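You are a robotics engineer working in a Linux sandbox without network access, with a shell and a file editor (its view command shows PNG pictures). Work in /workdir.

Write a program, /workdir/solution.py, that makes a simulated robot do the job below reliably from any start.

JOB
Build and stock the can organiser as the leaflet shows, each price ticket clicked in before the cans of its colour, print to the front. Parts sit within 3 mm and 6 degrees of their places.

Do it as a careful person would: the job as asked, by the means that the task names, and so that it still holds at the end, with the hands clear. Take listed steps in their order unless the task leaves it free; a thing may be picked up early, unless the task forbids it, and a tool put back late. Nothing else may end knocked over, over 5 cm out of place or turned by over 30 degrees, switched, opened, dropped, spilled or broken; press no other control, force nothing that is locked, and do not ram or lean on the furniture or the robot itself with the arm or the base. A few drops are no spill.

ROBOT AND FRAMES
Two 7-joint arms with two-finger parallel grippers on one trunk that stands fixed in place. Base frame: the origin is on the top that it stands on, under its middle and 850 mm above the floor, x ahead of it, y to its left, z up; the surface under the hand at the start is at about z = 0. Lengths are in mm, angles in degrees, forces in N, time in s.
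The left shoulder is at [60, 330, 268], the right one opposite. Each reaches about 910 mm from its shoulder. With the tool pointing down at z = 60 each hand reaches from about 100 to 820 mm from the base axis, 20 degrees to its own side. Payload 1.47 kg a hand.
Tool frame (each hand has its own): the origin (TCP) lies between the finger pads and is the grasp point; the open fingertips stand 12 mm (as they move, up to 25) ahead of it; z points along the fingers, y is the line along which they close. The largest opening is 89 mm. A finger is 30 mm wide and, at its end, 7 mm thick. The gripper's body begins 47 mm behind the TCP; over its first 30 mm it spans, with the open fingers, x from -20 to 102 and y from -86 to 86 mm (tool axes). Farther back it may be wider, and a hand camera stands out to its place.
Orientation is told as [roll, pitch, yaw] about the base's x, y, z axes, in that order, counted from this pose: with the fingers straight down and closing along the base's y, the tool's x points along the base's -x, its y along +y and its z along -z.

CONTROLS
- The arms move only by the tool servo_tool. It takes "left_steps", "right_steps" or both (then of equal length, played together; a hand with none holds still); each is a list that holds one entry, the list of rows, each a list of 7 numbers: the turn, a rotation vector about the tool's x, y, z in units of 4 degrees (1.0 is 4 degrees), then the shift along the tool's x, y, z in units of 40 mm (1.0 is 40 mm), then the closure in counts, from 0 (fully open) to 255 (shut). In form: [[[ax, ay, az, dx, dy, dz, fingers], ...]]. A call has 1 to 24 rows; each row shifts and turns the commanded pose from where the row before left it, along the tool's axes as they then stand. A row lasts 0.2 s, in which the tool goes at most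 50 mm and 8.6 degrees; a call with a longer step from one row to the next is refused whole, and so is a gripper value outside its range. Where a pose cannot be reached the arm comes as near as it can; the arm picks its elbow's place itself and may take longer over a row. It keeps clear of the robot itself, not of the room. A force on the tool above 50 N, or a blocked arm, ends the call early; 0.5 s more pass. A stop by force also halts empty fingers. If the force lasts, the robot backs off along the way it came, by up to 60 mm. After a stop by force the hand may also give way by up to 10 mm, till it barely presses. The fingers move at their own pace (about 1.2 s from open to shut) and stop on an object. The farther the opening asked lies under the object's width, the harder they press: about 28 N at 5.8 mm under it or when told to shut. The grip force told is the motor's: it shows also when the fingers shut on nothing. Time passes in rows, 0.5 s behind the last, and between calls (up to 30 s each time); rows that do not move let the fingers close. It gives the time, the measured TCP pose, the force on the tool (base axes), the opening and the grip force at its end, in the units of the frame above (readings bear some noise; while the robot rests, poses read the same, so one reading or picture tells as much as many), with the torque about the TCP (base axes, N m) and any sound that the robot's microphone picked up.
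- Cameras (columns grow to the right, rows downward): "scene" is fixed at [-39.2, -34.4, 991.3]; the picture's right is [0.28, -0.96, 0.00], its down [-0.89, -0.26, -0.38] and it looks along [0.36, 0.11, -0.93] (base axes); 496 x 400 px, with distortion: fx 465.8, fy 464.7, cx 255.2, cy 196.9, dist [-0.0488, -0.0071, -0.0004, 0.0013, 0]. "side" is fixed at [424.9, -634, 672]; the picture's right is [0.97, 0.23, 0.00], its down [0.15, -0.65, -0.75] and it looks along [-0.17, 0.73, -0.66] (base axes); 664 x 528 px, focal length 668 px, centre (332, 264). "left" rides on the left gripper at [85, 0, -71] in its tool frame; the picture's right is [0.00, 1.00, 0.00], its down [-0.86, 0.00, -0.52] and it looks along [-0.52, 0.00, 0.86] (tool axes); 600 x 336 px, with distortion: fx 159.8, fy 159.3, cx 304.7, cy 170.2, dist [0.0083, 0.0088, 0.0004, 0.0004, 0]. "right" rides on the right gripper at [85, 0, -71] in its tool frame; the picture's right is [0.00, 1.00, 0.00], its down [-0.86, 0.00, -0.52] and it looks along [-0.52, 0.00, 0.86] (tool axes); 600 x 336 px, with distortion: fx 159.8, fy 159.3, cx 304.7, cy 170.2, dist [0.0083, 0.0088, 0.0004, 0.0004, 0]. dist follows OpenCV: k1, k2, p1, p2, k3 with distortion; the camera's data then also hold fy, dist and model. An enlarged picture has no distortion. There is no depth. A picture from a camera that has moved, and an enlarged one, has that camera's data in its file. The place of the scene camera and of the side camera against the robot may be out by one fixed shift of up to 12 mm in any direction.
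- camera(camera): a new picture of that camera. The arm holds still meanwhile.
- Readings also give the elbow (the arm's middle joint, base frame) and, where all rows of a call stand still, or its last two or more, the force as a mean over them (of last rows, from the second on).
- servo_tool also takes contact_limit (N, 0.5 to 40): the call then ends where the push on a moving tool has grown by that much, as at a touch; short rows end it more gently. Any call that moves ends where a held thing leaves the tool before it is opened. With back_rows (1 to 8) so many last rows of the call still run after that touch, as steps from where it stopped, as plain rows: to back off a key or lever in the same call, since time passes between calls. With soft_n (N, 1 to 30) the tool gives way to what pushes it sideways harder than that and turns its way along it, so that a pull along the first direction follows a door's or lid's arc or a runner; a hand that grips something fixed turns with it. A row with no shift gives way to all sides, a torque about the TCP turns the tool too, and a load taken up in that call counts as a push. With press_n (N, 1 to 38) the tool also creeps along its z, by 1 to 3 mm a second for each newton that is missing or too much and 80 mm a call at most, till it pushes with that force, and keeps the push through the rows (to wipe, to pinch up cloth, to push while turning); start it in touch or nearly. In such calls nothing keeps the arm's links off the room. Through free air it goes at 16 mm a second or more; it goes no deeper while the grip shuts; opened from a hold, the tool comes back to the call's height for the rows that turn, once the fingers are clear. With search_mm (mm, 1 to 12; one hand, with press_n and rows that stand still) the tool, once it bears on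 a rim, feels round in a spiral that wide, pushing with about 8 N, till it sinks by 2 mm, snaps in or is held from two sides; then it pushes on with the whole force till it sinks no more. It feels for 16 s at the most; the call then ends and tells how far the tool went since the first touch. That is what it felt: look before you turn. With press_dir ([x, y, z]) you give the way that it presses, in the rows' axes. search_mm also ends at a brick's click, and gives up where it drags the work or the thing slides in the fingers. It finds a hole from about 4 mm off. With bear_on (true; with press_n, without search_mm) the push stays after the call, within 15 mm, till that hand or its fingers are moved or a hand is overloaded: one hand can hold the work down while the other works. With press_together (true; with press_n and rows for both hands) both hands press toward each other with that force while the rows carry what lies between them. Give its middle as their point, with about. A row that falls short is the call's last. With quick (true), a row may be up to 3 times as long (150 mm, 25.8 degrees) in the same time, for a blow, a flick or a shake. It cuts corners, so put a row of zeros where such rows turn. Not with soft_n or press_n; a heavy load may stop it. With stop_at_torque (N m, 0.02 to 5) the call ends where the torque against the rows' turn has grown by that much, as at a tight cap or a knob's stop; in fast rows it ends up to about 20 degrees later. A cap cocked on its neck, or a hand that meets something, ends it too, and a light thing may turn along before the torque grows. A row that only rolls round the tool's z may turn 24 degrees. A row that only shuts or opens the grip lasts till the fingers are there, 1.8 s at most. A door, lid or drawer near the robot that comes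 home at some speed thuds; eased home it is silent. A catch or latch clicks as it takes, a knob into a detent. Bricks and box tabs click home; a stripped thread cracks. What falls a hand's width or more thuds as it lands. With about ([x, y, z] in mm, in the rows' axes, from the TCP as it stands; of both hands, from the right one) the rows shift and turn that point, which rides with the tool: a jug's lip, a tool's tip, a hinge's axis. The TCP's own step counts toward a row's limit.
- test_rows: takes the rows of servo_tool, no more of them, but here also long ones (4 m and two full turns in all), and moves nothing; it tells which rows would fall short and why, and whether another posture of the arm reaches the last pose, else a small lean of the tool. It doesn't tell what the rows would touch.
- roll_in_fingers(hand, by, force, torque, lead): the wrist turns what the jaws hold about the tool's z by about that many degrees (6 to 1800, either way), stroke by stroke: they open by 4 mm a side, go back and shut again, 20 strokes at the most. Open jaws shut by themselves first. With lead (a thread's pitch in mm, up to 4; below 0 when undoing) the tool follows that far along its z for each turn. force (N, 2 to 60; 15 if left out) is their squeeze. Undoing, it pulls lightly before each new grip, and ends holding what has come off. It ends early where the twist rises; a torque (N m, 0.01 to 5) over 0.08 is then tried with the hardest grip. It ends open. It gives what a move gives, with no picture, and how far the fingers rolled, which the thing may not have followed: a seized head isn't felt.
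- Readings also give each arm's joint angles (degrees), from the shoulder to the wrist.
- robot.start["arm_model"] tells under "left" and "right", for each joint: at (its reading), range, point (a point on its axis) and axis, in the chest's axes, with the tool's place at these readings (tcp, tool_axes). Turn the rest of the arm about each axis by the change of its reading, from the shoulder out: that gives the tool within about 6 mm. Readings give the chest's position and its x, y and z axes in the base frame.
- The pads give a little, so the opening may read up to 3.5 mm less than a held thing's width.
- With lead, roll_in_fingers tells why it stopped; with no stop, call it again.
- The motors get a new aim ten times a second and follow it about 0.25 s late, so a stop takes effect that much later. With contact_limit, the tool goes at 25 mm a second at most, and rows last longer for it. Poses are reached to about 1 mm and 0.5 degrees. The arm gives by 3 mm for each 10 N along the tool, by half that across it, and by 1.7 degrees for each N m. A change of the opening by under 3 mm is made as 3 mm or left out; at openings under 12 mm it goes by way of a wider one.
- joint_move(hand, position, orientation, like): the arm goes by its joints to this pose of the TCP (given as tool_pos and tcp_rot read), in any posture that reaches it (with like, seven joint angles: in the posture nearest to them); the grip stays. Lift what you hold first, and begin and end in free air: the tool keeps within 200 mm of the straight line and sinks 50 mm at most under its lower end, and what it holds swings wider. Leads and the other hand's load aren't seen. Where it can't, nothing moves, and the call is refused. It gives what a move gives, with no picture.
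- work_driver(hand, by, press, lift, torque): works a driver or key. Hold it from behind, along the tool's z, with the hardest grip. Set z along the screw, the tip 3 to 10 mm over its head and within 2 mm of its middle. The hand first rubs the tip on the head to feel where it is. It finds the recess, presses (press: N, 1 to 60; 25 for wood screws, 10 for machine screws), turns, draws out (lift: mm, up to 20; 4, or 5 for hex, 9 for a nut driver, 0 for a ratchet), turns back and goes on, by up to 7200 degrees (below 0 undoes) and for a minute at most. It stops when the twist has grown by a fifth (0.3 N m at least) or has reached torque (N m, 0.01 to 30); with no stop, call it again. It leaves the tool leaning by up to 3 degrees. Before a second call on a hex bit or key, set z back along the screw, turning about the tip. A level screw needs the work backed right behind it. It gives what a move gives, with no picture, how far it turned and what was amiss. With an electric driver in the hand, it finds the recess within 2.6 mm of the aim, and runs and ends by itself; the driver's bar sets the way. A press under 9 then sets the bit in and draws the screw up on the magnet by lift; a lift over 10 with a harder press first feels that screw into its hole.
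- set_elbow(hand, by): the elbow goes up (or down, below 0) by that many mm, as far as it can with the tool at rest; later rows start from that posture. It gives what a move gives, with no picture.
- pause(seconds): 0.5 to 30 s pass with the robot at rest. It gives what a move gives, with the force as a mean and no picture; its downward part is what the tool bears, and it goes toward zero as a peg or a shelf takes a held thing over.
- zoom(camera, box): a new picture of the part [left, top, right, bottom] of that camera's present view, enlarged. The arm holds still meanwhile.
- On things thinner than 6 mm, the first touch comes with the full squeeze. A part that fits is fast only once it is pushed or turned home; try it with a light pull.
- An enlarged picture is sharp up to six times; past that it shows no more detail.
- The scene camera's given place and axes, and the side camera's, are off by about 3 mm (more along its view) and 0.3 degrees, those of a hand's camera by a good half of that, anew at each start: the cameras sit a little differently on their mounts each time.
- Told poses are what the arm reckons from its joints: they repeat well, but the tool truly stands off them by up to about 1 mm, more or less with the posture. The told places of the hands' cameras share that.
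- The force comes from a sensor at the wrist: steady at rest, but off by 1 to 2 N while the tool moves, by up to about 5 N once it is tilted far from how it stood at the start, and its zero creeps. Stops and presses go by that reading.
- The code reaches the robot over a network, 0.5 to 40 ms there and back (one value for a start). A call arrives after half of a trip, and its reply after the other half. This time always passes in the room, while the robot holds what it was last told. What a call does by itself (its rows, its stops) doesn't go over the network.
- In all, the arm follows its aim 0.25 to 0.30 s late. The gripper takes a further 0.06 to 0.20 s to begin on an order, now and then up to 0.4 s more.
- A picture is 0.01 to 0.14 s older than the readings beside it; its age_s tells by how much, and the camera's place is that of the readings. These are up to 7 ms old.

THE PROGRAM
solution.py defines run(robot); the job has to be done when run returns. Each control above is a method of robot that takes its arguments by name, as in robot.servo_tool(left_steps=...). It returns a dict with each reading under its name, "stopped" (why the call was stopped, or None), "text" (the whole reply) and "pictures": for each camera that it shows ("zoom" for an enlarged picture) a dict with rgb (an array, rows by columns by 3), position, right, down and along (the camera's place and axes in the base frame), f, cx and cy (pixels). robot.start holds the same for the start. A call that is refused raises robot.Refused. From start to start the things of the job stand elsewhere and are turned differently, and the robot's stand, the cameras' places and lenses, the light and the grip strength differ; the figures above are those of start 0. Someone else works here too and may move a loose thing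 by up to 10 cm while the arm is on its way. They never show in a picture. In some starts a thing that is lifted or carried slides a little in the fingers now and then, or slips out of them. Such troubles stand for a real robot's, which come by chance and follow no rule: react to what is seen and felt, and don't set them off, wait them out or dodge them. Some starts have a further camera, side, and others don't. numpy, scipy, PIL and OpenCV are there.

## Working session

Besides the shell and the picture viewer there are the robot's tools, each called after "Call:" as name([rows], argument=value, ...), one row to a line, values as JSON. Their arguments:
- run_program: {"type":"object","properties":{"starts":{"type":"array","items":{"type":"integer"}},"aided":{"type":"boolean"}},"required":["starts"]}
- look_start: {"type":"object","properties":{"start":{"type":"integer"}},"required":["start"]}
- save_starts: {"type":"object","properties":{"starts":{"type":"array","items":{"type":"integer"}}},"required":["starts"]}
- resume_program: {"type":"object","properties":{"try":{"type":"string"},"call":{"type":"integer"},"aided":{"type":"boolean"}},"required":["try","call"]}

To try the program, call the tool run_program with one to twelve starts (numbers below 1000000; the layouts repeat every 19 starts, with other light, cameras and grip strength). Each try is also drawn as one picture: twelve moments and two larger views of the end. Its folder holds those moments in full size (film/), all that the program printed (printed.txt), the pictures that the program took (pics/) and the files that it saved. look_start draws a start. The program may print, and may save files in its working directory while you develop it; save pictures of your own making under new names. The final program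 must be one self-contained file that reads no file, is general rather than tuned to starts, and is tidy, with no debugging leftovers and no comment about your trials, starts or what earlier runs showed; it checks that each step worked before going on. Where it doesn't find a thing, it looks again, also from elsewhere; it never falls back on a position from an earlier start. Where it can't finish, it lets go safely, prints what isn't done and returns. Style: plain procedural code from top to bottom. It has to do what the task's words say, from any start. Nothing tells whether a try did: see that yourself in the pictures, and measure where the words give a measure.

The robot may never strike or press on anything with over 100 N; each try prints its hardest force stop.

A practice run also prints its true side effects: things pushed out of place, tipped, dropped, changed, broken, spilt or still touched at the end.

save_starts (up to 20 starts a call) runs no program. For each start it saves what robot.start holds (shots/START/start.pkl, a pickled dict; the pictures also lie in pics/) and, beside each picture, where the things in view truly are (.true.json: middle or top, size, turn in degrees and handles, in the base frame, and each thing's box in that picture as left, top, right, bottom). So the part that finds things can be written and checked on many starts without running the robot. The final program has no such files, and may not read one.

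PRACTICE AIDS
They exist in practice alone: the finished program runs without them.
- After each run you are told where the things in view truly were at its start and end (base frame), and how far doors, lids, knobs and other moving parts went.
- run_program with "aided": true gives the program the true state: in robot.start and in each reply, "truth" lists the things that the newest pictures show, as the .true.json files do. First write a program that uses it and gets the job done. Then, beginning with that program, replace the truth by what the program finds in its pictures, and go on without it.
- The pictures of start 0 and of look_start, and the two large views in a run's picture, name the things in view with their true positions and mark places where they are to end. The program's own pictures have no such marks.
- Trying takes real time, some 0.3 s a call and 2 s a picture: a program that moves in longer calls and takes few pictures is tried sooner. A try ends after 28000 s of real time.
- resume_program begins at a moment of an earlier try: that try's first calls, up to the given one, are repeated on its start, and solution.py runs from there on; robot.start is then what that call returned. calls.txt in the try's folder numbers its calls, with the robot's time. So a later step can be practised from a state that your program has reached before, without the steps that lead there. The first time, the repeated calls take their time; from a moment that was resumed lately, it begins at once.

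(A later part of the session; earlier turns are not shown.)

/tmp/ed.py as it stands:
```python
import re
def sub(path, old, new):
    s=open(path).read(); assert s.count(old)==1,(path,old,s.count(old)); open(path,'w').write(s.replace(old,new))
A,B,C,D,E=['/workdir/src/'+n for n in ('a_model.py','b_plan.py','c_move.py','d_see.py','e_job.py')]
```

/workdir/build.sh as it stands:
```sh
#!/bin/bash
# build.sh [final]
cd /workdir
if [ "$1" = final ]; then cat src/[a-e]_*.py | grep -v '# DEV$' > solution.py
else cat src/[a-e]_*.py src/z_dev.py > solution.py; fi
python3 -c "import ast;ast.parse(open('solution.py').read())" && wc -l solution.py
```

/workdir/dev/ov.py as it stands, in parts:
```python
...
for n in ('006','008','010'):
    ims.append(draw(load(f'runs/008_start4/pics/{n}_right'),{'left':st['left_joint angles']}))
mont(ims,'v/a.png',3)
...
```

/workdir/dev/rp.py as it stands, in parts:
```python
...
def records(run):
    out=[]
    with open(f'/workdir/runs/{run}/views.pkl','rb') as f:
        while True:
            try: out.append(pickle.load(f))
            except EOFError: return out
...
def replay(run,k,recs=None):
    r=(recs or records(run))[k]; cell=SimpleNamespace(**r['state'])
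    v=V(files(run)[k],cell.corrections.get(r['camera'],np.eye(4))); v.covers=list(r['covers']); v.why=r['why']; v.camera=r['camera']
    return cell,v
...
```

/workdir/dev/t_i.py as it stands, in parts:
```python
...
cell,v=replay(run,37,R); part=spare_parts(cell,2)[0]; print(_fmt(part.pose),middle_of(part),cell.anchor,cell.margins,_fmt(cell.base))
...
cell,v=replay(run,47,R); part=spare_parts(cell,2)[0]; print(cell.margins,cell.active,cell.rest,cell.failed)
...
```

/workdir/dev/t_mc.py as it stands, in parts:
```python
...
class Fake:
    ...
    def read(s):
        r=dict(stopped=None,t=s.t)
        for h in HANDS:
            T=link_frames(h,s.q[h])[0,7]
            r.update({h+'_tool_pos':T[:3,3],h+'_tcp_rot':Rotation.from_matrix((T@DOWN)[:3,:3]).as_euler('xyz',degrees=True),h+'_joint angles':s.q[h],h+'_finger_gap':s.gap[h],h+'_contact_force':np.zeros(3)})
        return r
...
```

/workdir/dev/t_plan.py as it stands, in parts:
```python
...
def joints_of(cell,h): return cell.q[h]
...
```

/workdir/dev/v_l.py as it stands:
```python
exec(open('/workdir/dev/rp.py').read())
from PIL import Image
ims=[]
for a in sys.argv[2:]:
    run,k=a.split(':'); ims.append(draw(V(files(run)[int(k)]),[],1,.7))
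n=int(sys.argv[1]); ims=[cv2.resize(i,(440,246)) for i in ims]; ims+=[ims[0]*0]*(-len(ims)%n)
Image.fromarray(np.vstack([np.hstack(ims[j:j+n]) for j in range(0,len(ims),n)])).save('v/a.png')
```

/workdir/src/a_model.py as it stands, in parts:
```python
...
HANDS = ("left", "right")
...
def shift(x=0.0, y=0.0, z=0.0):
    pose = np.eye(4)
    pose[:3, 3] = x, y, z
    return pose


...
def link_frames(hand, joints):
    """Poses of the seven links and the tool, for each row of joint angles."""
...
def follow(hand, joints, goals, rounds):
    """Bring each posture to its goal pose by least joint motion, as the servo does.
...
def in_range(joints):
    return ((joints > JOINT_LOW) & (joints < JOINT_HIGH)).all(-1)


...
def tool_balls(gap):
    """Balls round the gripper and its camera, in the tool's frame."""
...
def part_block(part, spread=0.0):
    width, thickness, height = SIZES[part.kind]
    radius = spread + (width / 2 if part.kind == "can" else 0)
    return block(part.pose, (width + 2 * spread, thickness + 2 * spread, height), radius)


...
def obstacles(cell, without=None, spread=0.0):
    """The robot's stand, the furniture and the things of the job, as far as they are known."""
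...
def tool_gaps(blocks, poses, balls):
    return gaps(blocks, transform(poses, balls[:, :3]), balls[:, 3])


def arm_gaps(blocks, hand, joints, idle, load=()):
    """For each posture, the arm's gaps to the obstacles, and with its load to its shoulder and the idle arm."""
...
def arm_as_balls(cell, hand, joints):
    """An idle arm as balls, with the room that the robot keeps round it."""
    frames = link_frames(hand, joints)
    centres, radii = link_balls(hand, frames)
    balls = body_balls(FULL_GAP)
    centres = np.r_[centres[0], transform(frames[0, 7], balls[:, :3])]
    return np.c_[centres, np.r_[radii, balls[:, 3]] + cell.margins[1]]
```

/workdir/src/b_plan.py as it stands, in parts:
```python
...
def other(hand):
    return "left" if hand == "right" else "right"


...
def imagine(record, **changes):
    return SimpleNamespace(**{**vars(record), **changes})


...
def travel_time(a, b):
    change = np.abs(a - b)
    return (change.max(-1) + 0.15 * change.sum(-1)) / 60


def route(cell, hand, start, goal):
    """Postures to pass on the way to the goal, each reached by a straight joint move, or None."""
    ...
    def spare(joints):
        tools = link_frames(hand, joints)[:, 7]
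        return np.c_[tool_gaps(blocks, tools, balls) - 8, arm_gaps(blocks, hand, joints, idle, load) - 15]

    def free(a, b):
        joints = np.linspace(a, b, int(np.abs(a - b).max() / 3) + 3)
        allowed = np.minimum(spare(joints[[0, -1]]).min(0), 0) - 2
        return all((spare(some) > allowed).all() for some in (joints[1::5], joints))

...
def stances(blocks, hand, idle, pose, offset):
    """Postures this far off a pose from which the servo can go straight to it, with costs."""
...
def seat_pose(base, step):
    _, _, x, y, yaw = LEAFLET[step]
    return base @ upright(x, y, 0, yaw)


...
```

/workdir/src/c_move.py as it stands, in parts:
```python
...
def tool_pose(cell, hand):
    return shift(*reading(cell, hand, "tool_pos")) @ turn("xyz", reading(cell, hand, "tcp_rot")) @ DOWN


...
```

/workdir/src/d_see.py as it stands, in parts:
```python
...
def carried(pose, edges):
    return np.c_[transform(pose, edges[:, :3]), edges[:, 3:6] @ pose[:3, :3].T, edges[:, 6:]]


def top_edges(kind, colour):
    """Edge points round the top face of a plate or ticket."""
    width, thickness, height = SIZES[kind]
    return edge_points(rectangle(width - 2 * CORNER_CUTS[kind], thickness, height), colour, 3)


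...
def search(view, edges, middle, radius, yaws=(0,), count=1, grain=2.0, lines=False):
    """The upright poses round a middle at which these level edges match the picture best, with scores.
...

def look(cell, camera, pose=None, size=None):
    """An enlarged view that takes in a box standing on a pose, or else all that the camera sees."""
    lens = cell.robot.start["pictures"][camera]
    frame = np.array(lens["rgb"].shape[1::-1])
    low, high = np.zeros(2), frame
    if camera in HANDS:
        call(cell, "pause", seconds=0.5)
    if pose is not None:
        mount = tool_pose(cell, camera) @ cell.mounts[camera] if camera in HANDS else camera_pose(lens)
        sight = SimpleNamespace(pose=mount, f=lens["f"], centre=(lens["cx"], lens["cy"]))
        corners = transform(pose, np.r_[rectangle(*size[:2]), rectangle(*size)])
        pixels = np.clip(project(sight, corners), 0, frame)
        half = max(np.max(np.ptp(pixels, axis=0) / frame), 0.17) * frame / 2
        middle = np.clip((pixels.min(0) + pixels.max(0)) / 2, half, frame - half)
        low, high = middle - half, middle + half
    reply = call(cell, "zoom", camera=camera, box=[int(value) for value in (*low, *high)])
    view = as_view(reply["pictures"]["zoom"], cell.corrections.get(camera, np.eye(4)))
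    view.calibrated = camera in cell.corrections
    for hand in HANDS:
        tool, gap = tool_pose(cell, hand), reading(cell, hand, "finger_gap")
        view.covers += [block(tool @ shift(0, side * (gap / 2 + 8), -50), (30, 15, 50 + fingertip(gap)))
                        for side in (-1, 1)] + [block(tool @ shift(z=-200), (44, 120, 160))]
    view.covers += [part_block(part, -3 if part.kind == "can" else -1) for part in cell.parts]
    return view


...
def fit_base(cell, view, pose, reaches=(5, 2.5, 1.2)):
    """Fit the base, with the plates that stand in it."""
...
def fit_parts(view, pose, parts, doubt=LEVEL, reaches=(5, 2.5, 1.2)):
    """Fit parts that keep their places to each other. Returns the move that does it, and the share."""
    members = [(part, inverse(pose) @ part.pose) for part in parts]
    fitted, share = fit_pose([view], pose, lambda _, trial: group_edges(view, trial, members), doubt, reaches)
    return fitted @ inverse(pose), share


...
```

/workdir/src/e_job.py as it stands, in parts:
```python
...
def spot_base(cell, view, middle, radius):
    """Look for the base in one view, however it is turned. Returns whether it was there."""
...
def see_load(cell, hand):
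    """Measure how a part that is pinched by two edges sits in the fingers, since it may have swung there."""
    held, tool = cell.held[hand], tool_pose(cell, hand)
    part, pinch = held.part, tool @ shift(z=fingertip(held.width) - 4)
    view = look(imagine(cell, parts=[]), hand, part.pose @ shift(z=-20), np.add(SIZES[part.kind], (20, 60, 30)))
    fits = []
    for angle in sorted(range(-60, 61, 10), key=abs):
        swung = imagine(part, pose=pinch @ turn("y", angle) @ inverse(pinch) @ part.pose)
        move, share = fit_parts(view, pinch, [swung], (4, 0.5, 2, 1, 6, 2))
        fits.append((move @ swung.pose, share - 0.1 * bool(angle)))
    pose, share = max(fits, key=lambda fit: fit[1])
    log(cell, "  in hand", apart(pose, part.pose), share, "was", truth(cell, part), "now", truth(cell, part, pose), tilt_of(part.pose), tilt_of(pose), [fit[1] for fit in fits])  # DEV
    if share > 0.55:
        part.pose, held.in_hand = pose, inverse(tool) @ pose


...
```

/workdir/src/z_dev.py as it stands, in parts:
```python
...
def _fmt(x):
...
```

```bash
cd /workdir && for s in 0 4 6 7 12 18; do echo == $s; grep -a "SHIFTED\|LOST\|TROUBLE\|FORCED\|GRIP FAILED\|base spotted\|OUT OF\| STOP\|RIGHTING\|NO WAY\|CANS\|inspect" runs/037_start$s/log.txt | awk '/SHIFTED/{n++} n>0' | cut -c1-135 | awk '/base spotted/{b++; if(b>5) next} {print}' | tail -n 22; done
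```

```text
== 0
 152 #132 v34 SHIFTED rack 51.7 358.1 14.7
 158 #137 v35 LOST low stop green <242.6 348.7 16.0|-75.4> None ()
 441 #336 v69 inspect 0.88 (0.01 -0.05 -0.28 -0.16 0.07 -0.17 0.40 -0.30 -0.00 -0.12)
 447 #339 v70 inspect 0.86 (-0.50 -0.46 -0.60 -0.44 0.21 -0.07 0.30 0.24 -0.20 -0.22)
 510 #381 v75 FORCED DROP 1.0 <317.7 -8.6 171.3|0.3>
 510 #381 v75 LOST can blue <384.7 -266.9 16.0|29.0> (317.7 -8.6 171.3) (thud)
 532 #400 v80 inspect 0.81 (0.09 -0.09 0.17 -0.00 -0.02 -0.16 0.57 -0.37 0.08 False)
 538 #403 v81 inspect 0.84 (-0.14 -0.13 -0.63 -0.45 0.08 -0.04 0.39 0.04 -0.22 -0.22)
 566 #424 v85 SHIFTED base 46.6 207.3 -11.4
 587 #440 v88 base spotted <286.5 57.1 18.0|0.2> (0.56 0.47 0.43)
 627 #467 v92 FORCED DROP 1.0 <262.4 56.9 161.8|0.6>
 627 #467 v92 LOST can orange <275.7 -130.2 16.0|29.0> (262.4 56.9 161.8) (thud)
 644 #483 v97 inspect 0.80 (-1.8 False -0.61 0.26 0.19 0.04 -0.01 0.25 -0.33 0.69)
 649 #487 v98 inspect 0.76 (False 0.33 -0.13 0.01 False -0.30 0.36 -0.31 0.07 -0.27)
 765 #573 v114 SHIFTED base 54.4 120.1 6.9
 809 #605 v119 base spotted <285.7 56.1 18.0|0.2> (0.37 0.13 0.17)
 817 #609 v120 base spotted <286.5 56.4 18.0|0.4> (0.50 0.11 0.21)
 825 #613 v121 base spotted <286.1 56.4 18.0|0.2> (0.46 0.34 0.15)
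 833 #616 v122 base spotted <285.8 56.9 18.0|0.3> (0.53 0.40 0.37)
 842 #619 v123 TROUBLE 17 the base was not found
== 4
 171 #145 v35 LOST low stop green <144.7 483.9 16.0|-104.0> None ()
 383 #305 v68 inspect 0.87 (6.4 7.6 -0.18 -0.01 0.27 0.01 0.04 0.05 0.21 0.21)
 387 #308 v69 inspect 0.84 (7.7 7.4 0.13 -0.09 0.12 -0.33 0.36 0.07 0.61 0.55)
 391 #311 v70 RIGHTING 2
 411 #325 v72 RIGHTING 1
 486 #373 v78 FORCED DROP 1.0 <363.9 195.7 180.1|1.2>
 486 #373 v78 LOST can blue <380.2 -80.0 16.0|23.0> (363.9 195.7 180.1) (thud)
 504 #388 v83 inspect 0.90 (-0.49 False -9.7 0.23 0.42 0.05 0.05 0.22 0.26 0.46)
 509 #391 v84 inspect 0.81 (-3.2 0.33 7.2 -0.14 0.34 -0.42 0.32 0.17 0.51 0.46)
 514 #397 v86 RIGHTING 0
 559 #430 v91 SHIFTED base 40.9 200.9 11.3
 579 #446 v94 base spotted <330.8 260.9 18.0|1.3> (0.63 0.45 0.40)
 652 #496 v102 FORCED DROP 1.0 <308.4 194.0 177.7|0.9>
 652 #496 v102 LOST can blue <280.0 -8.9 16.0|49.0> (308.4 194.0 177.7) (thud)
 668 #511 v107 inspect 0.83 (False False -6.3 0.30 0.03 0.09 0.09 0.62 -0.23 0.32)
 673 #514 v108 inspect 0.77 (False 0.04 -0.08 False False -0.35 0.40 0.18 False 0.31)
 678 #520 v110 RIGHTING 0
 695 #532 v111 RIGHTING 0
 803 #611 v124 SHIFTED base 36.1 206.4 3.4
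 830 #631 v127 base spotted <329.3 262.5 18.0|1.4> (0.59 0.10 0.08)
 892 #676 v135 inspect 0.72 (-0.54 False 0.14 1.1 0.91 1.4 1.2 1.3 1.1)
 898 #679 v136 inspect 0.75 (0.06 False -0.12 3.0 1.0 1.3 1.1 0.86 1.2)
== 6
 165 #148 v37 SHIFTED rack 37.1 275.7 -13.5
 170 #153 v38 LOST low stop green <269.4 510.8 16.0|-106.6> None ()
 345 #294 v68 inspect 0.89 (-1.3 -0.84 -0.64 0.58 0.51 0.01 -0.13 -0.57 -0.11 0.53)
 350 #297 v69 inspect 0.85 (-4.0 -0.06 0.10 -0.33 -0.51 -0.40 0.63 -0.56 0.09 -0.31)
 410 #339 v75 FORCED DROP 1.0 <356.7 191.4 174.8|-4.2>
 410 #339 v75 LOST can blue <428.7 -67.1 16.0|26.0> (356.7 191.4 174.8) (thud)
 429 #354 v80 inspect 0.83 (-1.2 False 0.08 0.78 0.56 0.05 -0.11 -0.38 -0.14 0.67)
 433 #357 v81 inspect 0.77 (0.54 0.25 0.16 -0.14 -0.20 -0.30 0.58 -0.45 -0.00 -0.12)
 461 #378 v85 SHIFTED base 96.8 315.4 0.98
 480 #393 v88 base spotted <329.9 260.3 18.0|-4.3> (0.66 0.60 0.36)
 520 #420 v92 FORCED DROP 1.0 <306.9 261.7 163.3|-4.3>
 520 #420 v92 LOST can orange <320.6 69.9 16.0|30.0> (306.9 261.7 163.3) (thud)
 540 #435 v97 inspect 0.76 (6.7 False 1.8 0.72 0.72 0.06 -0.17 -0.52 -0.12 0.62)
 544 #438 v98 inspect 0.71 (False 0.37 0.13 -0.14 -0.39 -0.22 0.62 -0.31 0.18 False)
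 547 #441 v99 RIGHTING 2
 651 #518 v112 RIGHTING 15
 700 #557 v118 SHIFTED base 97.6 26.2 -4.7
 720 #573 v121 base spotted <329.7 259.6 18.0|-4.3> (0.51 0.36 0.21)
 727 #576 v122 base spotted <330.2 259.7 18.0|-4.1> (0.45 0.31 0.33)
 736 #579 v123 base spotted <330.5 259.6 18.0|-4.2> (0.39 0.28 0.18)
 743 #582 v124 base spotted <330.8 259.7 18.0|-4.4> (0.26 0.36 0.19)
 751 #585 v125 TROUBLE 17 the base was not found
== 7
 198 #169 v41 SHIFTED rack 35.7 355.8 -6.9
 202 #174 v42 LOST low stop green <240.5 295.3 16.0|-94.8> None ()
 391 #315 v68 inspect 0.88 (-0.01 0.38 0.24 -0.09 0.05 0.06 -0.11 0.13 -0.05 0.14)
 397 #318 v69 inspect 0.85 (-0.03 0.06 -0.01 -0.59 -0.25 0.12 -0.15 0.58 -0.09 -0.27)
 456 #357 v74 FORCED DROP 1.0 <351.1 39.3 174.8|3.0>
 456 #357 v74 LOST can blue <380.9 -229.3 16.0|25.0> (351.1 39.3 174.8) (thud)
 531 #414 v90 CANS ((lane divider (326.0 71.0 41.0) 1) (low stop (262.0 34.0 33.0) 7))
 531 #414 v90 TROUBLE 11 can lost
== 12
 127 #114 v29 SHIFTED rack 95.3 340.3 11.5
 132 #119 v30 LOST low stop green <277.2 482.5 16.0|-78.5> None ()
 396 #324 v69 inspect 0.90 (0.00 -0.24 0.28 -0.22 -0.23 0.26 -0.14 -0.06 0.34 -0.48)
 400 #327 v70 inspect 0.88 (-0.09 -0.25 0.18 0.03 -0.04 -0.24 0.22 -0.26 0.11 -0.11)
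 426 #343 v71 FORCED DROP 1.0 <299.5 250.7 159.4|97.9>
 426 #343 v71 LOST can orange <380.6 -57.4 16.0|-1.0> (299.5 250.7 159.4) (thud)
 444 #358 v76 inspect 0.87 (0.04 -0.31 0.33 -0.27 -0.27 0.24 -0.12 -0.07 0.35 -0.52)
 449 #361 v77 inspect 0.87 (-0.09 -0.24 0.11 0.02 -0.03 -0.17 0.26 -0.22 0.09 -0.05)
 513 #405 v85 SHIFTED base 94.5 20.1 8.5
 535 #421 v88 base spotted <303.5 220.5 18.0|98.0> (0.83 0.70 0.26)
 606 #471 v96 FORCED DROP 1.0 <372.4 205.7 169.5|98.1>
 606 #471 v96 LOST can blue <280.0 -57.8 16.0|49.0> (372.4 205.7 169.5) (thud)
 625 #486 v101 inspect 0.79 (0.13 -0.46 0.29 -0.23 False 0.19 -0.22 0.94 1.9 False)
 629 #489 v102 inspect 0.79 (0.37 False 0.08 0.13 False -0.52 0.05 -0.06 False -0.22)
 721 #556 v115 SHIFTED base 71.4 322.4 -2.3
 742 #572 v118 base spotted <303.8 220.4 18.0|97.8> (0.47 0.11 0.07)
 750 #575 v119 base spotted <304.0 220.2 18.0|98.0> (0.46 0.38 0.31)
 758 #578 v120 base spotted <303.2 220.9 18.0|98.0> (0.31 0.10 0.11)
 765 #581 v121 base spotted <303.6 220.9 18.0|98.2> (0.36 0.14 0.22)
 773 #584 v122 TROUBLE 17 the base was not found
== 18
 142 #123 v32 SHIFTED rack 62.0 74.4 -14.8
 153 #129 v33 LOST low stop green <228.3 409.2 16.0|-109.7> None ()
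 153 #129 v33 NO WAY right (65.6 56.9 26.5 50.4 -27.4 62.5 -162.1) (81.8 -6.8 -67.9 84.9 1.3 95.1 -130.8)
 153 #129 v33 TROUBLE 3 the right arm cannot get out of the way: no clear way
 156 #132 v34 NO WAY right (65.6 56.9 26.5 50.4 -27.4 62.5 -162.1) (81.8 -6.8 -67.9 84.9 1.3 95.1 -130.8)
```

```bash
cd /workdir && export OMP_NUM_THREADS=1 OPENBLAS_NUM_THREADS=1; cat > /tmp/r3.py <<'EOF'
exec(open('/workdir/dev/rp.py').read())
R=records('037_start18'); cell=SimpleNamespace(**R[33]['state'])
q0=joints_of(cell,'right'); goal=cell.rest['right']
print(cell.margins, joints_of(cell,'left'), _fmt(tool_pose(cell,'left')), _fmt(tool_pose(cell,'right')))
t=time.time(); print(route(cell,'right',q0,goal), time.time()-t)
blocks=obstacles(cell,None,spread=12); idle=arm_as_balls(cell,'left',joints_of(cell,'left')); balls=tool_balls(22)
J=np.linspace(q0,goal,12); tools=link_frames('right',J)[:,7]
S=np.c_[tool_gaps(blocks,tools,balls)-8,arm_gaps(blocks,'right',J,idle)-15]
for c in np.where(S.min(0)<np.minimum(S[[0,-1]].min(0),0)-2)[0]: print(c,len(blocks),S[:,c], blocks[c%len(blocks)].middle)
for k in range(26,34): print(k, R[k]['state']['readings']['right_joint angles'])
EOF
python3 /tmp/r3.py; python3 dev/v_l.py 4 037_start7:75 037_start7:76 037_start7:77 037_start7:78
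```

```text
(15, 22) [  73.7   -6.4  -50.6   85.4    2.2   94.6 -131.4] <477.6 157.6 451.8|-154.9> <227.2 406.9 160.0|-110.0>
None 1.2066850662231445
81 40 [ 17.79  37.77  46.01  13.7  -29.79 -37.93 -80.26 -34.78  -3.    70.29 150.37 227.57] [-22.5   0.   52.5]
26 [77.0, -23.1, -2.8, 144.5, -1.3, 58.5, -92.0]
27 [77.0, -23.1, -2.8, 144.5, -1.3, 58.5, -92.0]
28 [75.5, -23.1, -1.5, 144.6, -0.7, 58.5, -92.6]
29 [72.4, 28.1, -0.2, 84.3, 0.1, 67.6, -12.9]
30 [54.6, -16.3, -1.4, 138.7, -0.3, 57.9, 66.0]
31 [54.6, -16.3, -1.4, 138.7, -0.3, 57.9, 66.0]
32 [52.3, -16.6, 0.9, 139.1, 0.3, 57.2, 66.1]
33 [65.6, 56.9, 26.5, 50.4, -27.4, 62.5, -162.1]
```

View /workdir/v/a.png

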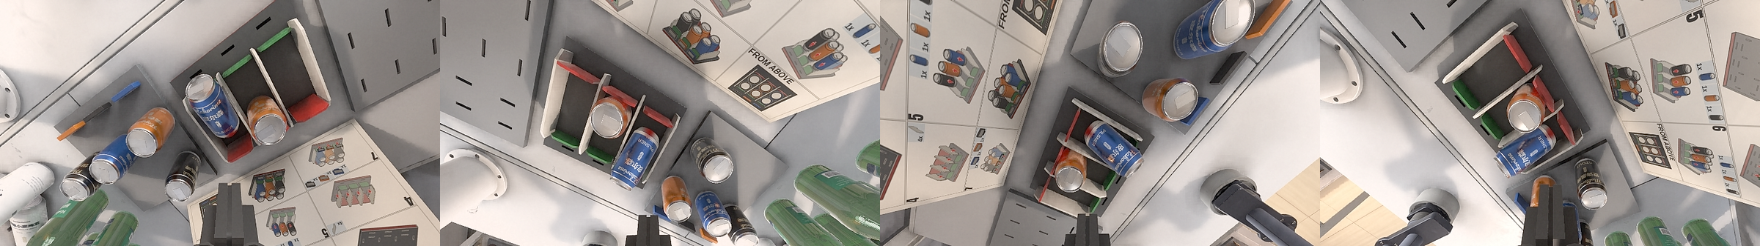

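```bash
cd /workdir && export OMP_NUM_THREADS=1 OPENBLAS_NUM_THREADS=1; cat > dev/t_route.py <<'EOF'
# from every stored posture: is there a route to rest, and back?
exec(open('/workdir/dev/rp.py').read())
runs=[d.split('/')[-2] for d in sorted(glob.glob('/workdir/runs/03[1567]_*/views.pkl')+glob.glob('/workdir/runs/029_*/views.pkl'))][int(sys.argv[1])::2]
n=bad=0; worst=[]; T=0
for run in runs:
    R=records(run)
    for k,r in enumerate(R):
        cell=SimpleNamespace(**r['state']); h=cell.active
        if r['why'] not in('see_part','see_base','views_over') or not cell.rest or any(cell.held.values()) or len(cell.parts)<18: continue
        if not hasattr(cell,'carriers'): cell.carriers={}
        if np.abs(joints_of(cell,other(h))-cell.rest[other(h)]).max()>5: continue
        cell.visited={g:[np.array(x['state']['readings'][g+'_joint angles']) for x in R[:k] if x['state']['active']==g] for g in HANDS}
        t=time.time(); way=route(cell,h,joints_of(cell,h),cell.rest[h]); n+=1; T+=time.time()-t
        if way is None: bad+=1; print(run,k,h,joints_of(cell,h),_fmt(tool_pose(cell,h)),flush=True)
        else: worst.append((round(time.time()-t,1),len(way)))
print(n,bad,round(T),sorted(worst)[-5:],np.bincount([w[1] for w in worst]))
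EOF
(python3 dev/t_route.py 0 > /tmp/a0.txt & python3 dev/t_route.py 1 > /tmp/a1.txt; wait); cat /tmp/a0.txt /tmp/a1.txt | cut -c1-150 | tail -30
```

```text
035_start7 106 left [-95.7 -78.2  20.  160.7  19.8  96.2  31. ] <138.0 465.0 240.3|120.1>
1449 1 114 [(1.1, 3), (1.2, 3), (1.2, 3), (1.2, 3), (1.3, 3)] [   0 1066  351   31]
037_start18 33 right [  65.6   56.9   26.5   50.4  -27.4   62.5 -162.1] <227.2 406.9 160.0|-110.0>
1419 1 75 [(1.1, 3), (1.1, 3), (1.2, 3), (1.2, 3), (1.2, 3)] [   0 1152  246   20]
```

```bash
cd /workdir && export OMP_NUM_THREADS=1 OPENBLAS_NUM_THREADS=1; sed -n '/^def route/,/^def stances/p' src/b_plan.py; sed -n '/^def spot_base/,/^def find_base/p' src/e_job.py; grep -n "part_block(" src/*.py | cut -c1-150
```

```text
def route(cell, hand, start, goal):
    """Postures to pass on the way to the goal, each reached by a straight joint move, or None."""
    held = cell.held[hand]
    blocks = obstacles(cell, held and held.part, spread=12)
    idle = arm_as_balls(cell, other(hand), joints_of(cell, other(hand)))
    load = load_balls(held.part.kind, held.in_hand) if held else ()
    balls = np.array([*tool_balls(round(float(reading(cell, hand, "finger_gap")))), *load])

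    def spare(joints):
        tools = link_frames(hand, joints)[:, 7]
        return np.c_[tool_gaps(blocks, tools, balls) - 8, arm_gaps(blocks, hand, joints, idle, load) - 15]

    def free(a, b):
        joints = np.linspace(a, b, int(np.abs(a - b).max() / 3) + 3)
        allowed = np.minimum(spare(joints[[0, -1]]).min(0), 0) - 2
        return all((spare(some) > allowed).all() for some in (joints[1::5], joints))

    if free(start, goal):
        return [goal]
    rng = np.random.default_rng(0)
    share = rng.uniform(0, 1, (400, 1))
    stops = start + share * (goal - start) + rng.normal(size=(400, 7)) * rng.uniform(4, 35, (400, 1))
    for end in (start, goal):
        raised = np.array([shift(z=z) for z in (40, 90, 150)]) @ link_frames(hand, end)[0, 7]
        stops = np.r_[stops, follow(hand, [end] * 3, raised, 8)[0]]
    stops = stops[in_range(stops) & (link_frames(hand, stops)[:, 7, 2, 2] < -0.5)]
    stops = stops[spare(stops).min(1) > 8]
    stops = stops[np.argsort(travel_time(start, stops) + travel_time(stops, goal))][:120]
    from_start, to_goal = [], []
    for stop in stops:
        first, second = free(start, stop), free(stop, goal)
        if first and second:
            return [stop, goal]
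        from_start += [stop] * first
        to_goal += [stop] * second
    pairs = sorted(((a, b) for a in from_start for b in to_goal), key=lambda pair: travel_time(*pair))
    return next(([a, b, goal] for a, b in pairs[:120] if free(a, b)), None)


def stances(blocks, hand, idle, pose, offset):
def spot_base(cell, view, middle, radius):
    """Look for the base in one view, however it is turned. Returns whether it was there."""
    slots = [edge_points(transform(slot, rectangle(*SLOT_SIZE)), "black", 4) for slot in empty_slots(cell)]
    tops = [carried(seat_pose(np.eye(4), part.step), top_edges(part.kind, part.colour))
            for part in cell.parts if part.step is not None and part.kind != "can"]
    edges = np.concatenate([edge_points(rectangle(*BASE_SIZE[:2]), "black", 8)] + slots + tops)
    fits = [fit_base(cell, view, pose) for pose, _ in search(view, edges, middle, radius, np.arange(0, 360, 2), 3)]
    pose, share = max(fits, key=lambda fit: fit[1])
    log(cell, "base spotted", pose, [fit[1] for fit in fits])  # DEV
    if share > 0.55:
        move_base(cell, pose)
    return share > 0.55


def find_base(cell):
src/a_model.py:322:def part_block(part, spread=0.0):
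src/a_model.py:349:    return found + [part_block(part, spread) for part in cell.parts if part is not without]
src/b_plan.py:206:    others = [part_block(item) for item in cell.parts
src/b_plan.py:399:        if not stroke.press and room_for([part_block(part)], tool[None], 0)[0] < 2:
src/d_see.py:329:    view.covers += [part_block(part, -3 if part.kind == "can" else -1) for part in cell.parts]
src/d_see.py:442:    blocks = furniture_blocks(cell) + [part_block(part) for part in cell.parts]
src/e_job.py:38:            view.covers += [part_block(part, -1) for part in parts]
src/e_job.py:183:        move, share = fit_parts(imagine(view, covers=[part_block(item, -1) for item in moved]), pose, moved)
```

```bash
cd /workdir && export OMP_NUM_THREADS=1 OPENBLAS_NUM_THREADS=1; python3 - <<'EOF'
exec(open('/tmp/ed.py').read())
s=open(B).read()
a=s.index("    rng = np.random.default_rng(0)\n    share = rng.uniform(0, 1, (400, 1))"); b=s.index("def stances(")
s=s[:a]+'''    from_start, to_goal = [], []
    for seed in range(4):
        stops = detours(hand, start, goal, seed)
        for stop in stops[spare(stops).min(1) > 8][:120]:
            first, second = free(start, stop), free(stop, goal)
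            if first and second:
                return [stop, goal]
            from_start += [stop] * first
            to_goal += [stop] * second
        for a, b in sorted(product(from_start, to_goal), key=lambda pair: travel_time(*pair))[:120]:
            if free(a, b):
                return [a, b, goal]
    return None


'''+s[b:]
s=s.replace('''def route(cell, hand, start, goal):''','''def detours(hand, start, goal, seed):
    """Postures over two others and round the way between them, nearest first. Higher seeds stray farther."""
    rng = np.random.default_rng(seed)
    share, spread = rng.uniform((0, 4 + 6 * seed), (1, 35), (400, 1, 2)).transpose(2, 0, 1)
    stops = start + share * (goal - start) + spread * rng.normal(size=(400, 7))
    for end in (start, goal):
        raised = np.array([shift(z=z) for z in (40, 90, 150)]) @ link_frames(hand, end)[0, 7]
        stops = np.r_[stops, follow(hand, [end] * 3, raised, 8)[0]]
    stops = stops[in_range(stops) & (link_frames(hand, stops)[:, 7, 2, 2] < -0.5)]
    return stops[np.argsort(travel_time(start, stops) + travel_time(stops, goal))]


def route(cell, hand, start, goal):''')
open(B,'w').write(s)
sub(D,'''    view.covers += [part_block(part, -3 if part.kind == "can" else -1) for part in cell.parts]
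    return view
''','''    return covered_by(view, cell.parts)
''')
sub(D,'''def look(cell, camera''','''def covered_by(view, parts):
    """The same view, in which these parts are known to hide what lies behind them."""
    blocks = [part_block(part, -3 if part.kind == "can" else -1) for part in parts]
    return imagine(view, covers=view.covers + blocks)


def look(cell, camera''')
sub(E,'''            view.covers += [part_block(part, -1) for part in parts]
            move, share = fit_parts(view, pose, parts)
            del view.covers[-len(parts):]
''','''            move, share = fit_parts(covered_by(view, parts), pose, parts)
''')
sub(E,'''fit_parts(imagine(view, covers=[part_block(item, -1) for item in moved]), pose, moved)''','''fit_parts(covered_by(imagine(view, covers=[]), moved), pose, moved)''')
sub(E,'''    tops = [carried(seat_pose(np.eye(4), part.step), top_edges(part.kind, part.colour))
            for part in cell.parts if part.step is not None and part.kind != "can"]
''','''    built = [part for part in cell.parts if part.step is not None]
    tops = [carried(seat_pose(np.eye(4), part.step), top_edges(part.kind, part.colour))
            for part in built if part.kind != "can"]
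''')
sub(E,'''    fits = [fit_base(cell, view, pose) for pose, _ in search(view, edges, middle, radius, np.arange(0, 360, 2), 3)]
''','''    fits = []
    for pose, _ in search(view, edges, middle, radius, np.arange(0, 360, 2), 3):
        moved = [imagine(part, pose=seat_pose(pose, part.step)) for part in built]
        fits.append(fit_base(cell, covered_by(view, moved), pose))
''')
EOF
python3 /tmp/r3.py | sed -n 2p; cat > /tmp/r4.py <<'EOF'
exec(open('/workdir/dev/rp.py').read())
R=records('035_start7'); cell=SimpleNamespace(**R[106]['state']); h='left'
q0=joints_of(cell,h); t=time.time(); print(route(cell,h,q0,cell.rest[h]),time.time()-t,cell.margins)
for k in range(103,109): print(k,R[k]['why'], R[k]['state']['readings']['left_joint angles'])
for s in (0,4,6,12):
    run='037_start%d'%s; R=records(run)
    ks=[k for k,r in enumerate(R) if r['why']=='find_base' and any(p.kind=='can' and p.step is not None for p in r['state']['parts'])]
    for k in ks+[ks[-1]+1,ks[-1]+2,ks[-1]+3]*(s!=4):
        cell,v=replay(run,k,R); print(s,k,sum(p.kind=='can' and p.step is not None for p in cell.parts),end=' ')
        spot_base(cell,v,cell.base[:3,3],150)
EOF
python3 /tmp/r4.py
```

```text
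[array([  99.39,   22.98,  -57.56,  109.19,    7.8 ,   67.67, -114.54]), array([  81.8,   -6.8,  -67.9,   84.9,    1.3,   95.1, -130.8])] 0.7694976329803467
[array([-124.74,  -61.85,   -6.14,  127.1 ,   10.62,  132.07,  -17.94]), array([-30.1 , -75.17,  10.74,  99.18,  15.62, 104.99, -46.8 ]), array([  41. ,   -3. ,  -31.7,   85.3,    6.3,   95.6, -135.1])] 1.1921262741088867 (15, 22)
103 views_over [-42.1, -75.3, -2.1, 162.5, -2.0, 92.6, 107.3]
104 views_over [-45.9, -78.7, -2.6, 163.2, -2.7, 95.3, -16.8]
105 views_over [-19.8, -78.4, -17.9, 161.2, -17.6, 96.2, -115.7]
106 views_over [-95.7, -78.2, 20.0, 160.7, 19.8, 96.2, 31.0]
107 see_part [-45.1, -42.7, 28.4, 167.8, -6.7, 76.0, 135.1]
108 views_over [-42.3, -78.4, -10.3, 162.6, -10.0, 95.5, 134.6]
0 88 2 base spotted <286.5 57.1 18.0|0.3> (0.79 0.56 0.63)
0 119 6 base spotted <285.7 56.1 18.0|0.2> (0.73 0.29 0.49)
0 120 6 base spotted <286.5 56.4 18.0|0.4> (0.80 0.09 0.28)
0 121 6 base spotted <286.2 56.4 18.0|0.3> (0.67 0.47 0.21)
0 122 6 base spotted <285.8 56.9 18.0|0.3> (0.75 0.55 0.52)
4 94 2 base spotted <330.8 260.9 18.0|1.3> (0.81 0.35 0.29)
4 127 6 base spotted <329.5 262.7 18.0|1.5> (0.77 0.10 0.09)
6 88 2 base spotted <329.8 260.3 18.0|-4.3> (0.78 0.65 0.45)
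6 121 6 base spotted <329.8 259.5 18.0|-4.4> (0.69 0.43 0.33)
6 122 6 base spotted <330.3 259.7 18.0|-4.2> (0.63 0.44 0.48)
6 123 6 base spotted <329.9 259.6 18.0|-4.2> (0.65 0.50 0.29)
6 124 6 base spotted <330.8 259.7 18.0|-4.4> (0.38 0.61 0.32)
12 88 2 base spotted <303.5 220.5 18.0|98.0> (0.89 0.73 0.32)
12 118 6 base spotted <303.9 220.2 18.0|97.7> (0.76 0.09 0.11)
12 119 6 base spotted <303.9 220.3 18.0|98.1> (0.83 0.68 0.74)
12 120 6 base spotted <302.9 221.0 18.0|98.0> (0.74 0.13 0.21)
12 121 6 base spotted <303.6 220.8 18.0|98.1> (0.67 0.20 0.38)
```

```bash
cd /workdir && ./build.sh && wc -l solution.py src/*.py && export OMP_NUM_THREADS=1 OPENBLAS_NUM_THREADS=1 && (python3 dev/t_mc.py 1900 1910 > /tmp/mc1.txt 2>&1 & python3 dev/t_mc.py 1910 1919 > /tmp/mc2.txt 2>&1; wait); tail -n 30 /tmp/mc1.txt /tmp/mc2.txt
```

```text
2386 solution.py
  2386 solution.py
   396 src/a_model.py
   568 src/b_plan.py
   127 src/c_move.py
   480 src/d_see.py
   768 src/e_job.py
    47 src/z_dev.py
  4772 total
==> /tmp/mc1.txt <==
1900 ok S 0 base <284.6 58.0 18.0|0.6> slid 0 x0 maxcost 25 stopovers 2 t 480 cpu 45 [] []
1901 ok S 1 base <269.5 51.1 18.0|-4.0> slid 0 x0 maxcost 28 stopovers 1 t 466 cpu 28 [] []
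1902 ok S 2 base <252.5 70.2 18.0|-94.7> slid 0 x0 maxcost 18 stopovers 1 t 481 cpu 27 [] []
1903 ok S 3 base <284.4 251.3 18.0|1.8> slid 46 x1 maxcost 21 stopovers 0 t 423 cpu 12 [] []
1904 ok S 4 base <257.9 260.4 18.0|1.6> slid 71 x1 maxcost 20 stopovers 0 t 424 cpu 13 [] []
1905 ok S 5 base <239.6 91.0 18.0|6.0> slid 0 x0 maxcost 16 stopovers 0 t 438 cpu 15 [] []
1906 ok S 6 base <322.0 258.0 18.0|-4.0> slid 26 x1 maxcost 15 stopovers 0 t 413 cpu 11 [] []
1907 ok S 7 base <316.5 109.5 18.0|2.8> slid 0 x0 maxcost 20 stopovers 0 t 445 cpu 13 [] []
1908 ok S 8 base <252.2 259.9 18.0|2.8> slid 71 x1 maxcost 24 stopovers 0 t 467 cpu 15 [] []
1909 ok S 9 base <269.0 156.4 18.0|-2.9> slid 0 x0 maxcost 29 stopovers 0 t 431 cpu 43 [] []

==> /tmp/mc2.txt <==
1910 ok S 10 base <291.1 207.6 18.0|-2.8> slid 26 x1 maxcost 20 stopovers 0 t 422 cpu 11 [] []
1911 ok S 11 base <320.9 109.7 18.0|-3.4> slid 0 x0 maxcost 17 stopovers 0 t 417 cpu 11 [] []
1912 ok S 12 base <325.1 218.8 18.0|93.3> slid -26 x1 maxcost 15 stopovers 0 t 445 cpu 18 [] []
1913 ok S 13 base <247.5 230.0 18.0|97.8> slid 0 x0 maxcost 18 stopovers 0 t 468 cpu 23 [] []
1914 ok S 14 base <337.7 102.5 18.0|-0.5> slid 0 x0 maxcost 21 stopovers 0 t 461 cpu 17 [] []
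1915 ok S 15 base <362.7 263.4 18.0|-1.3> slid 0 x0 maxcost 15 stopovers 0 t 390 cpu 13 [] []
1916 ok S 16 base <271.1 245.5 18.0|88.3> slid 0 x0 maxcost 17 stopovers 0 t 452 cpu 18 [] []
1917 ok S 17 base <287.4 251.5 18.0|-0.3> slid 46 x1 maxcost 18 stopovers 0 t 425 cpu 12 [] []
1918 ok S 18 base <227.3 36.0 18.0|-102.9> slid 0 x0 maxcost 24 stopovers 1 t 483 cpu 23 [] []
```

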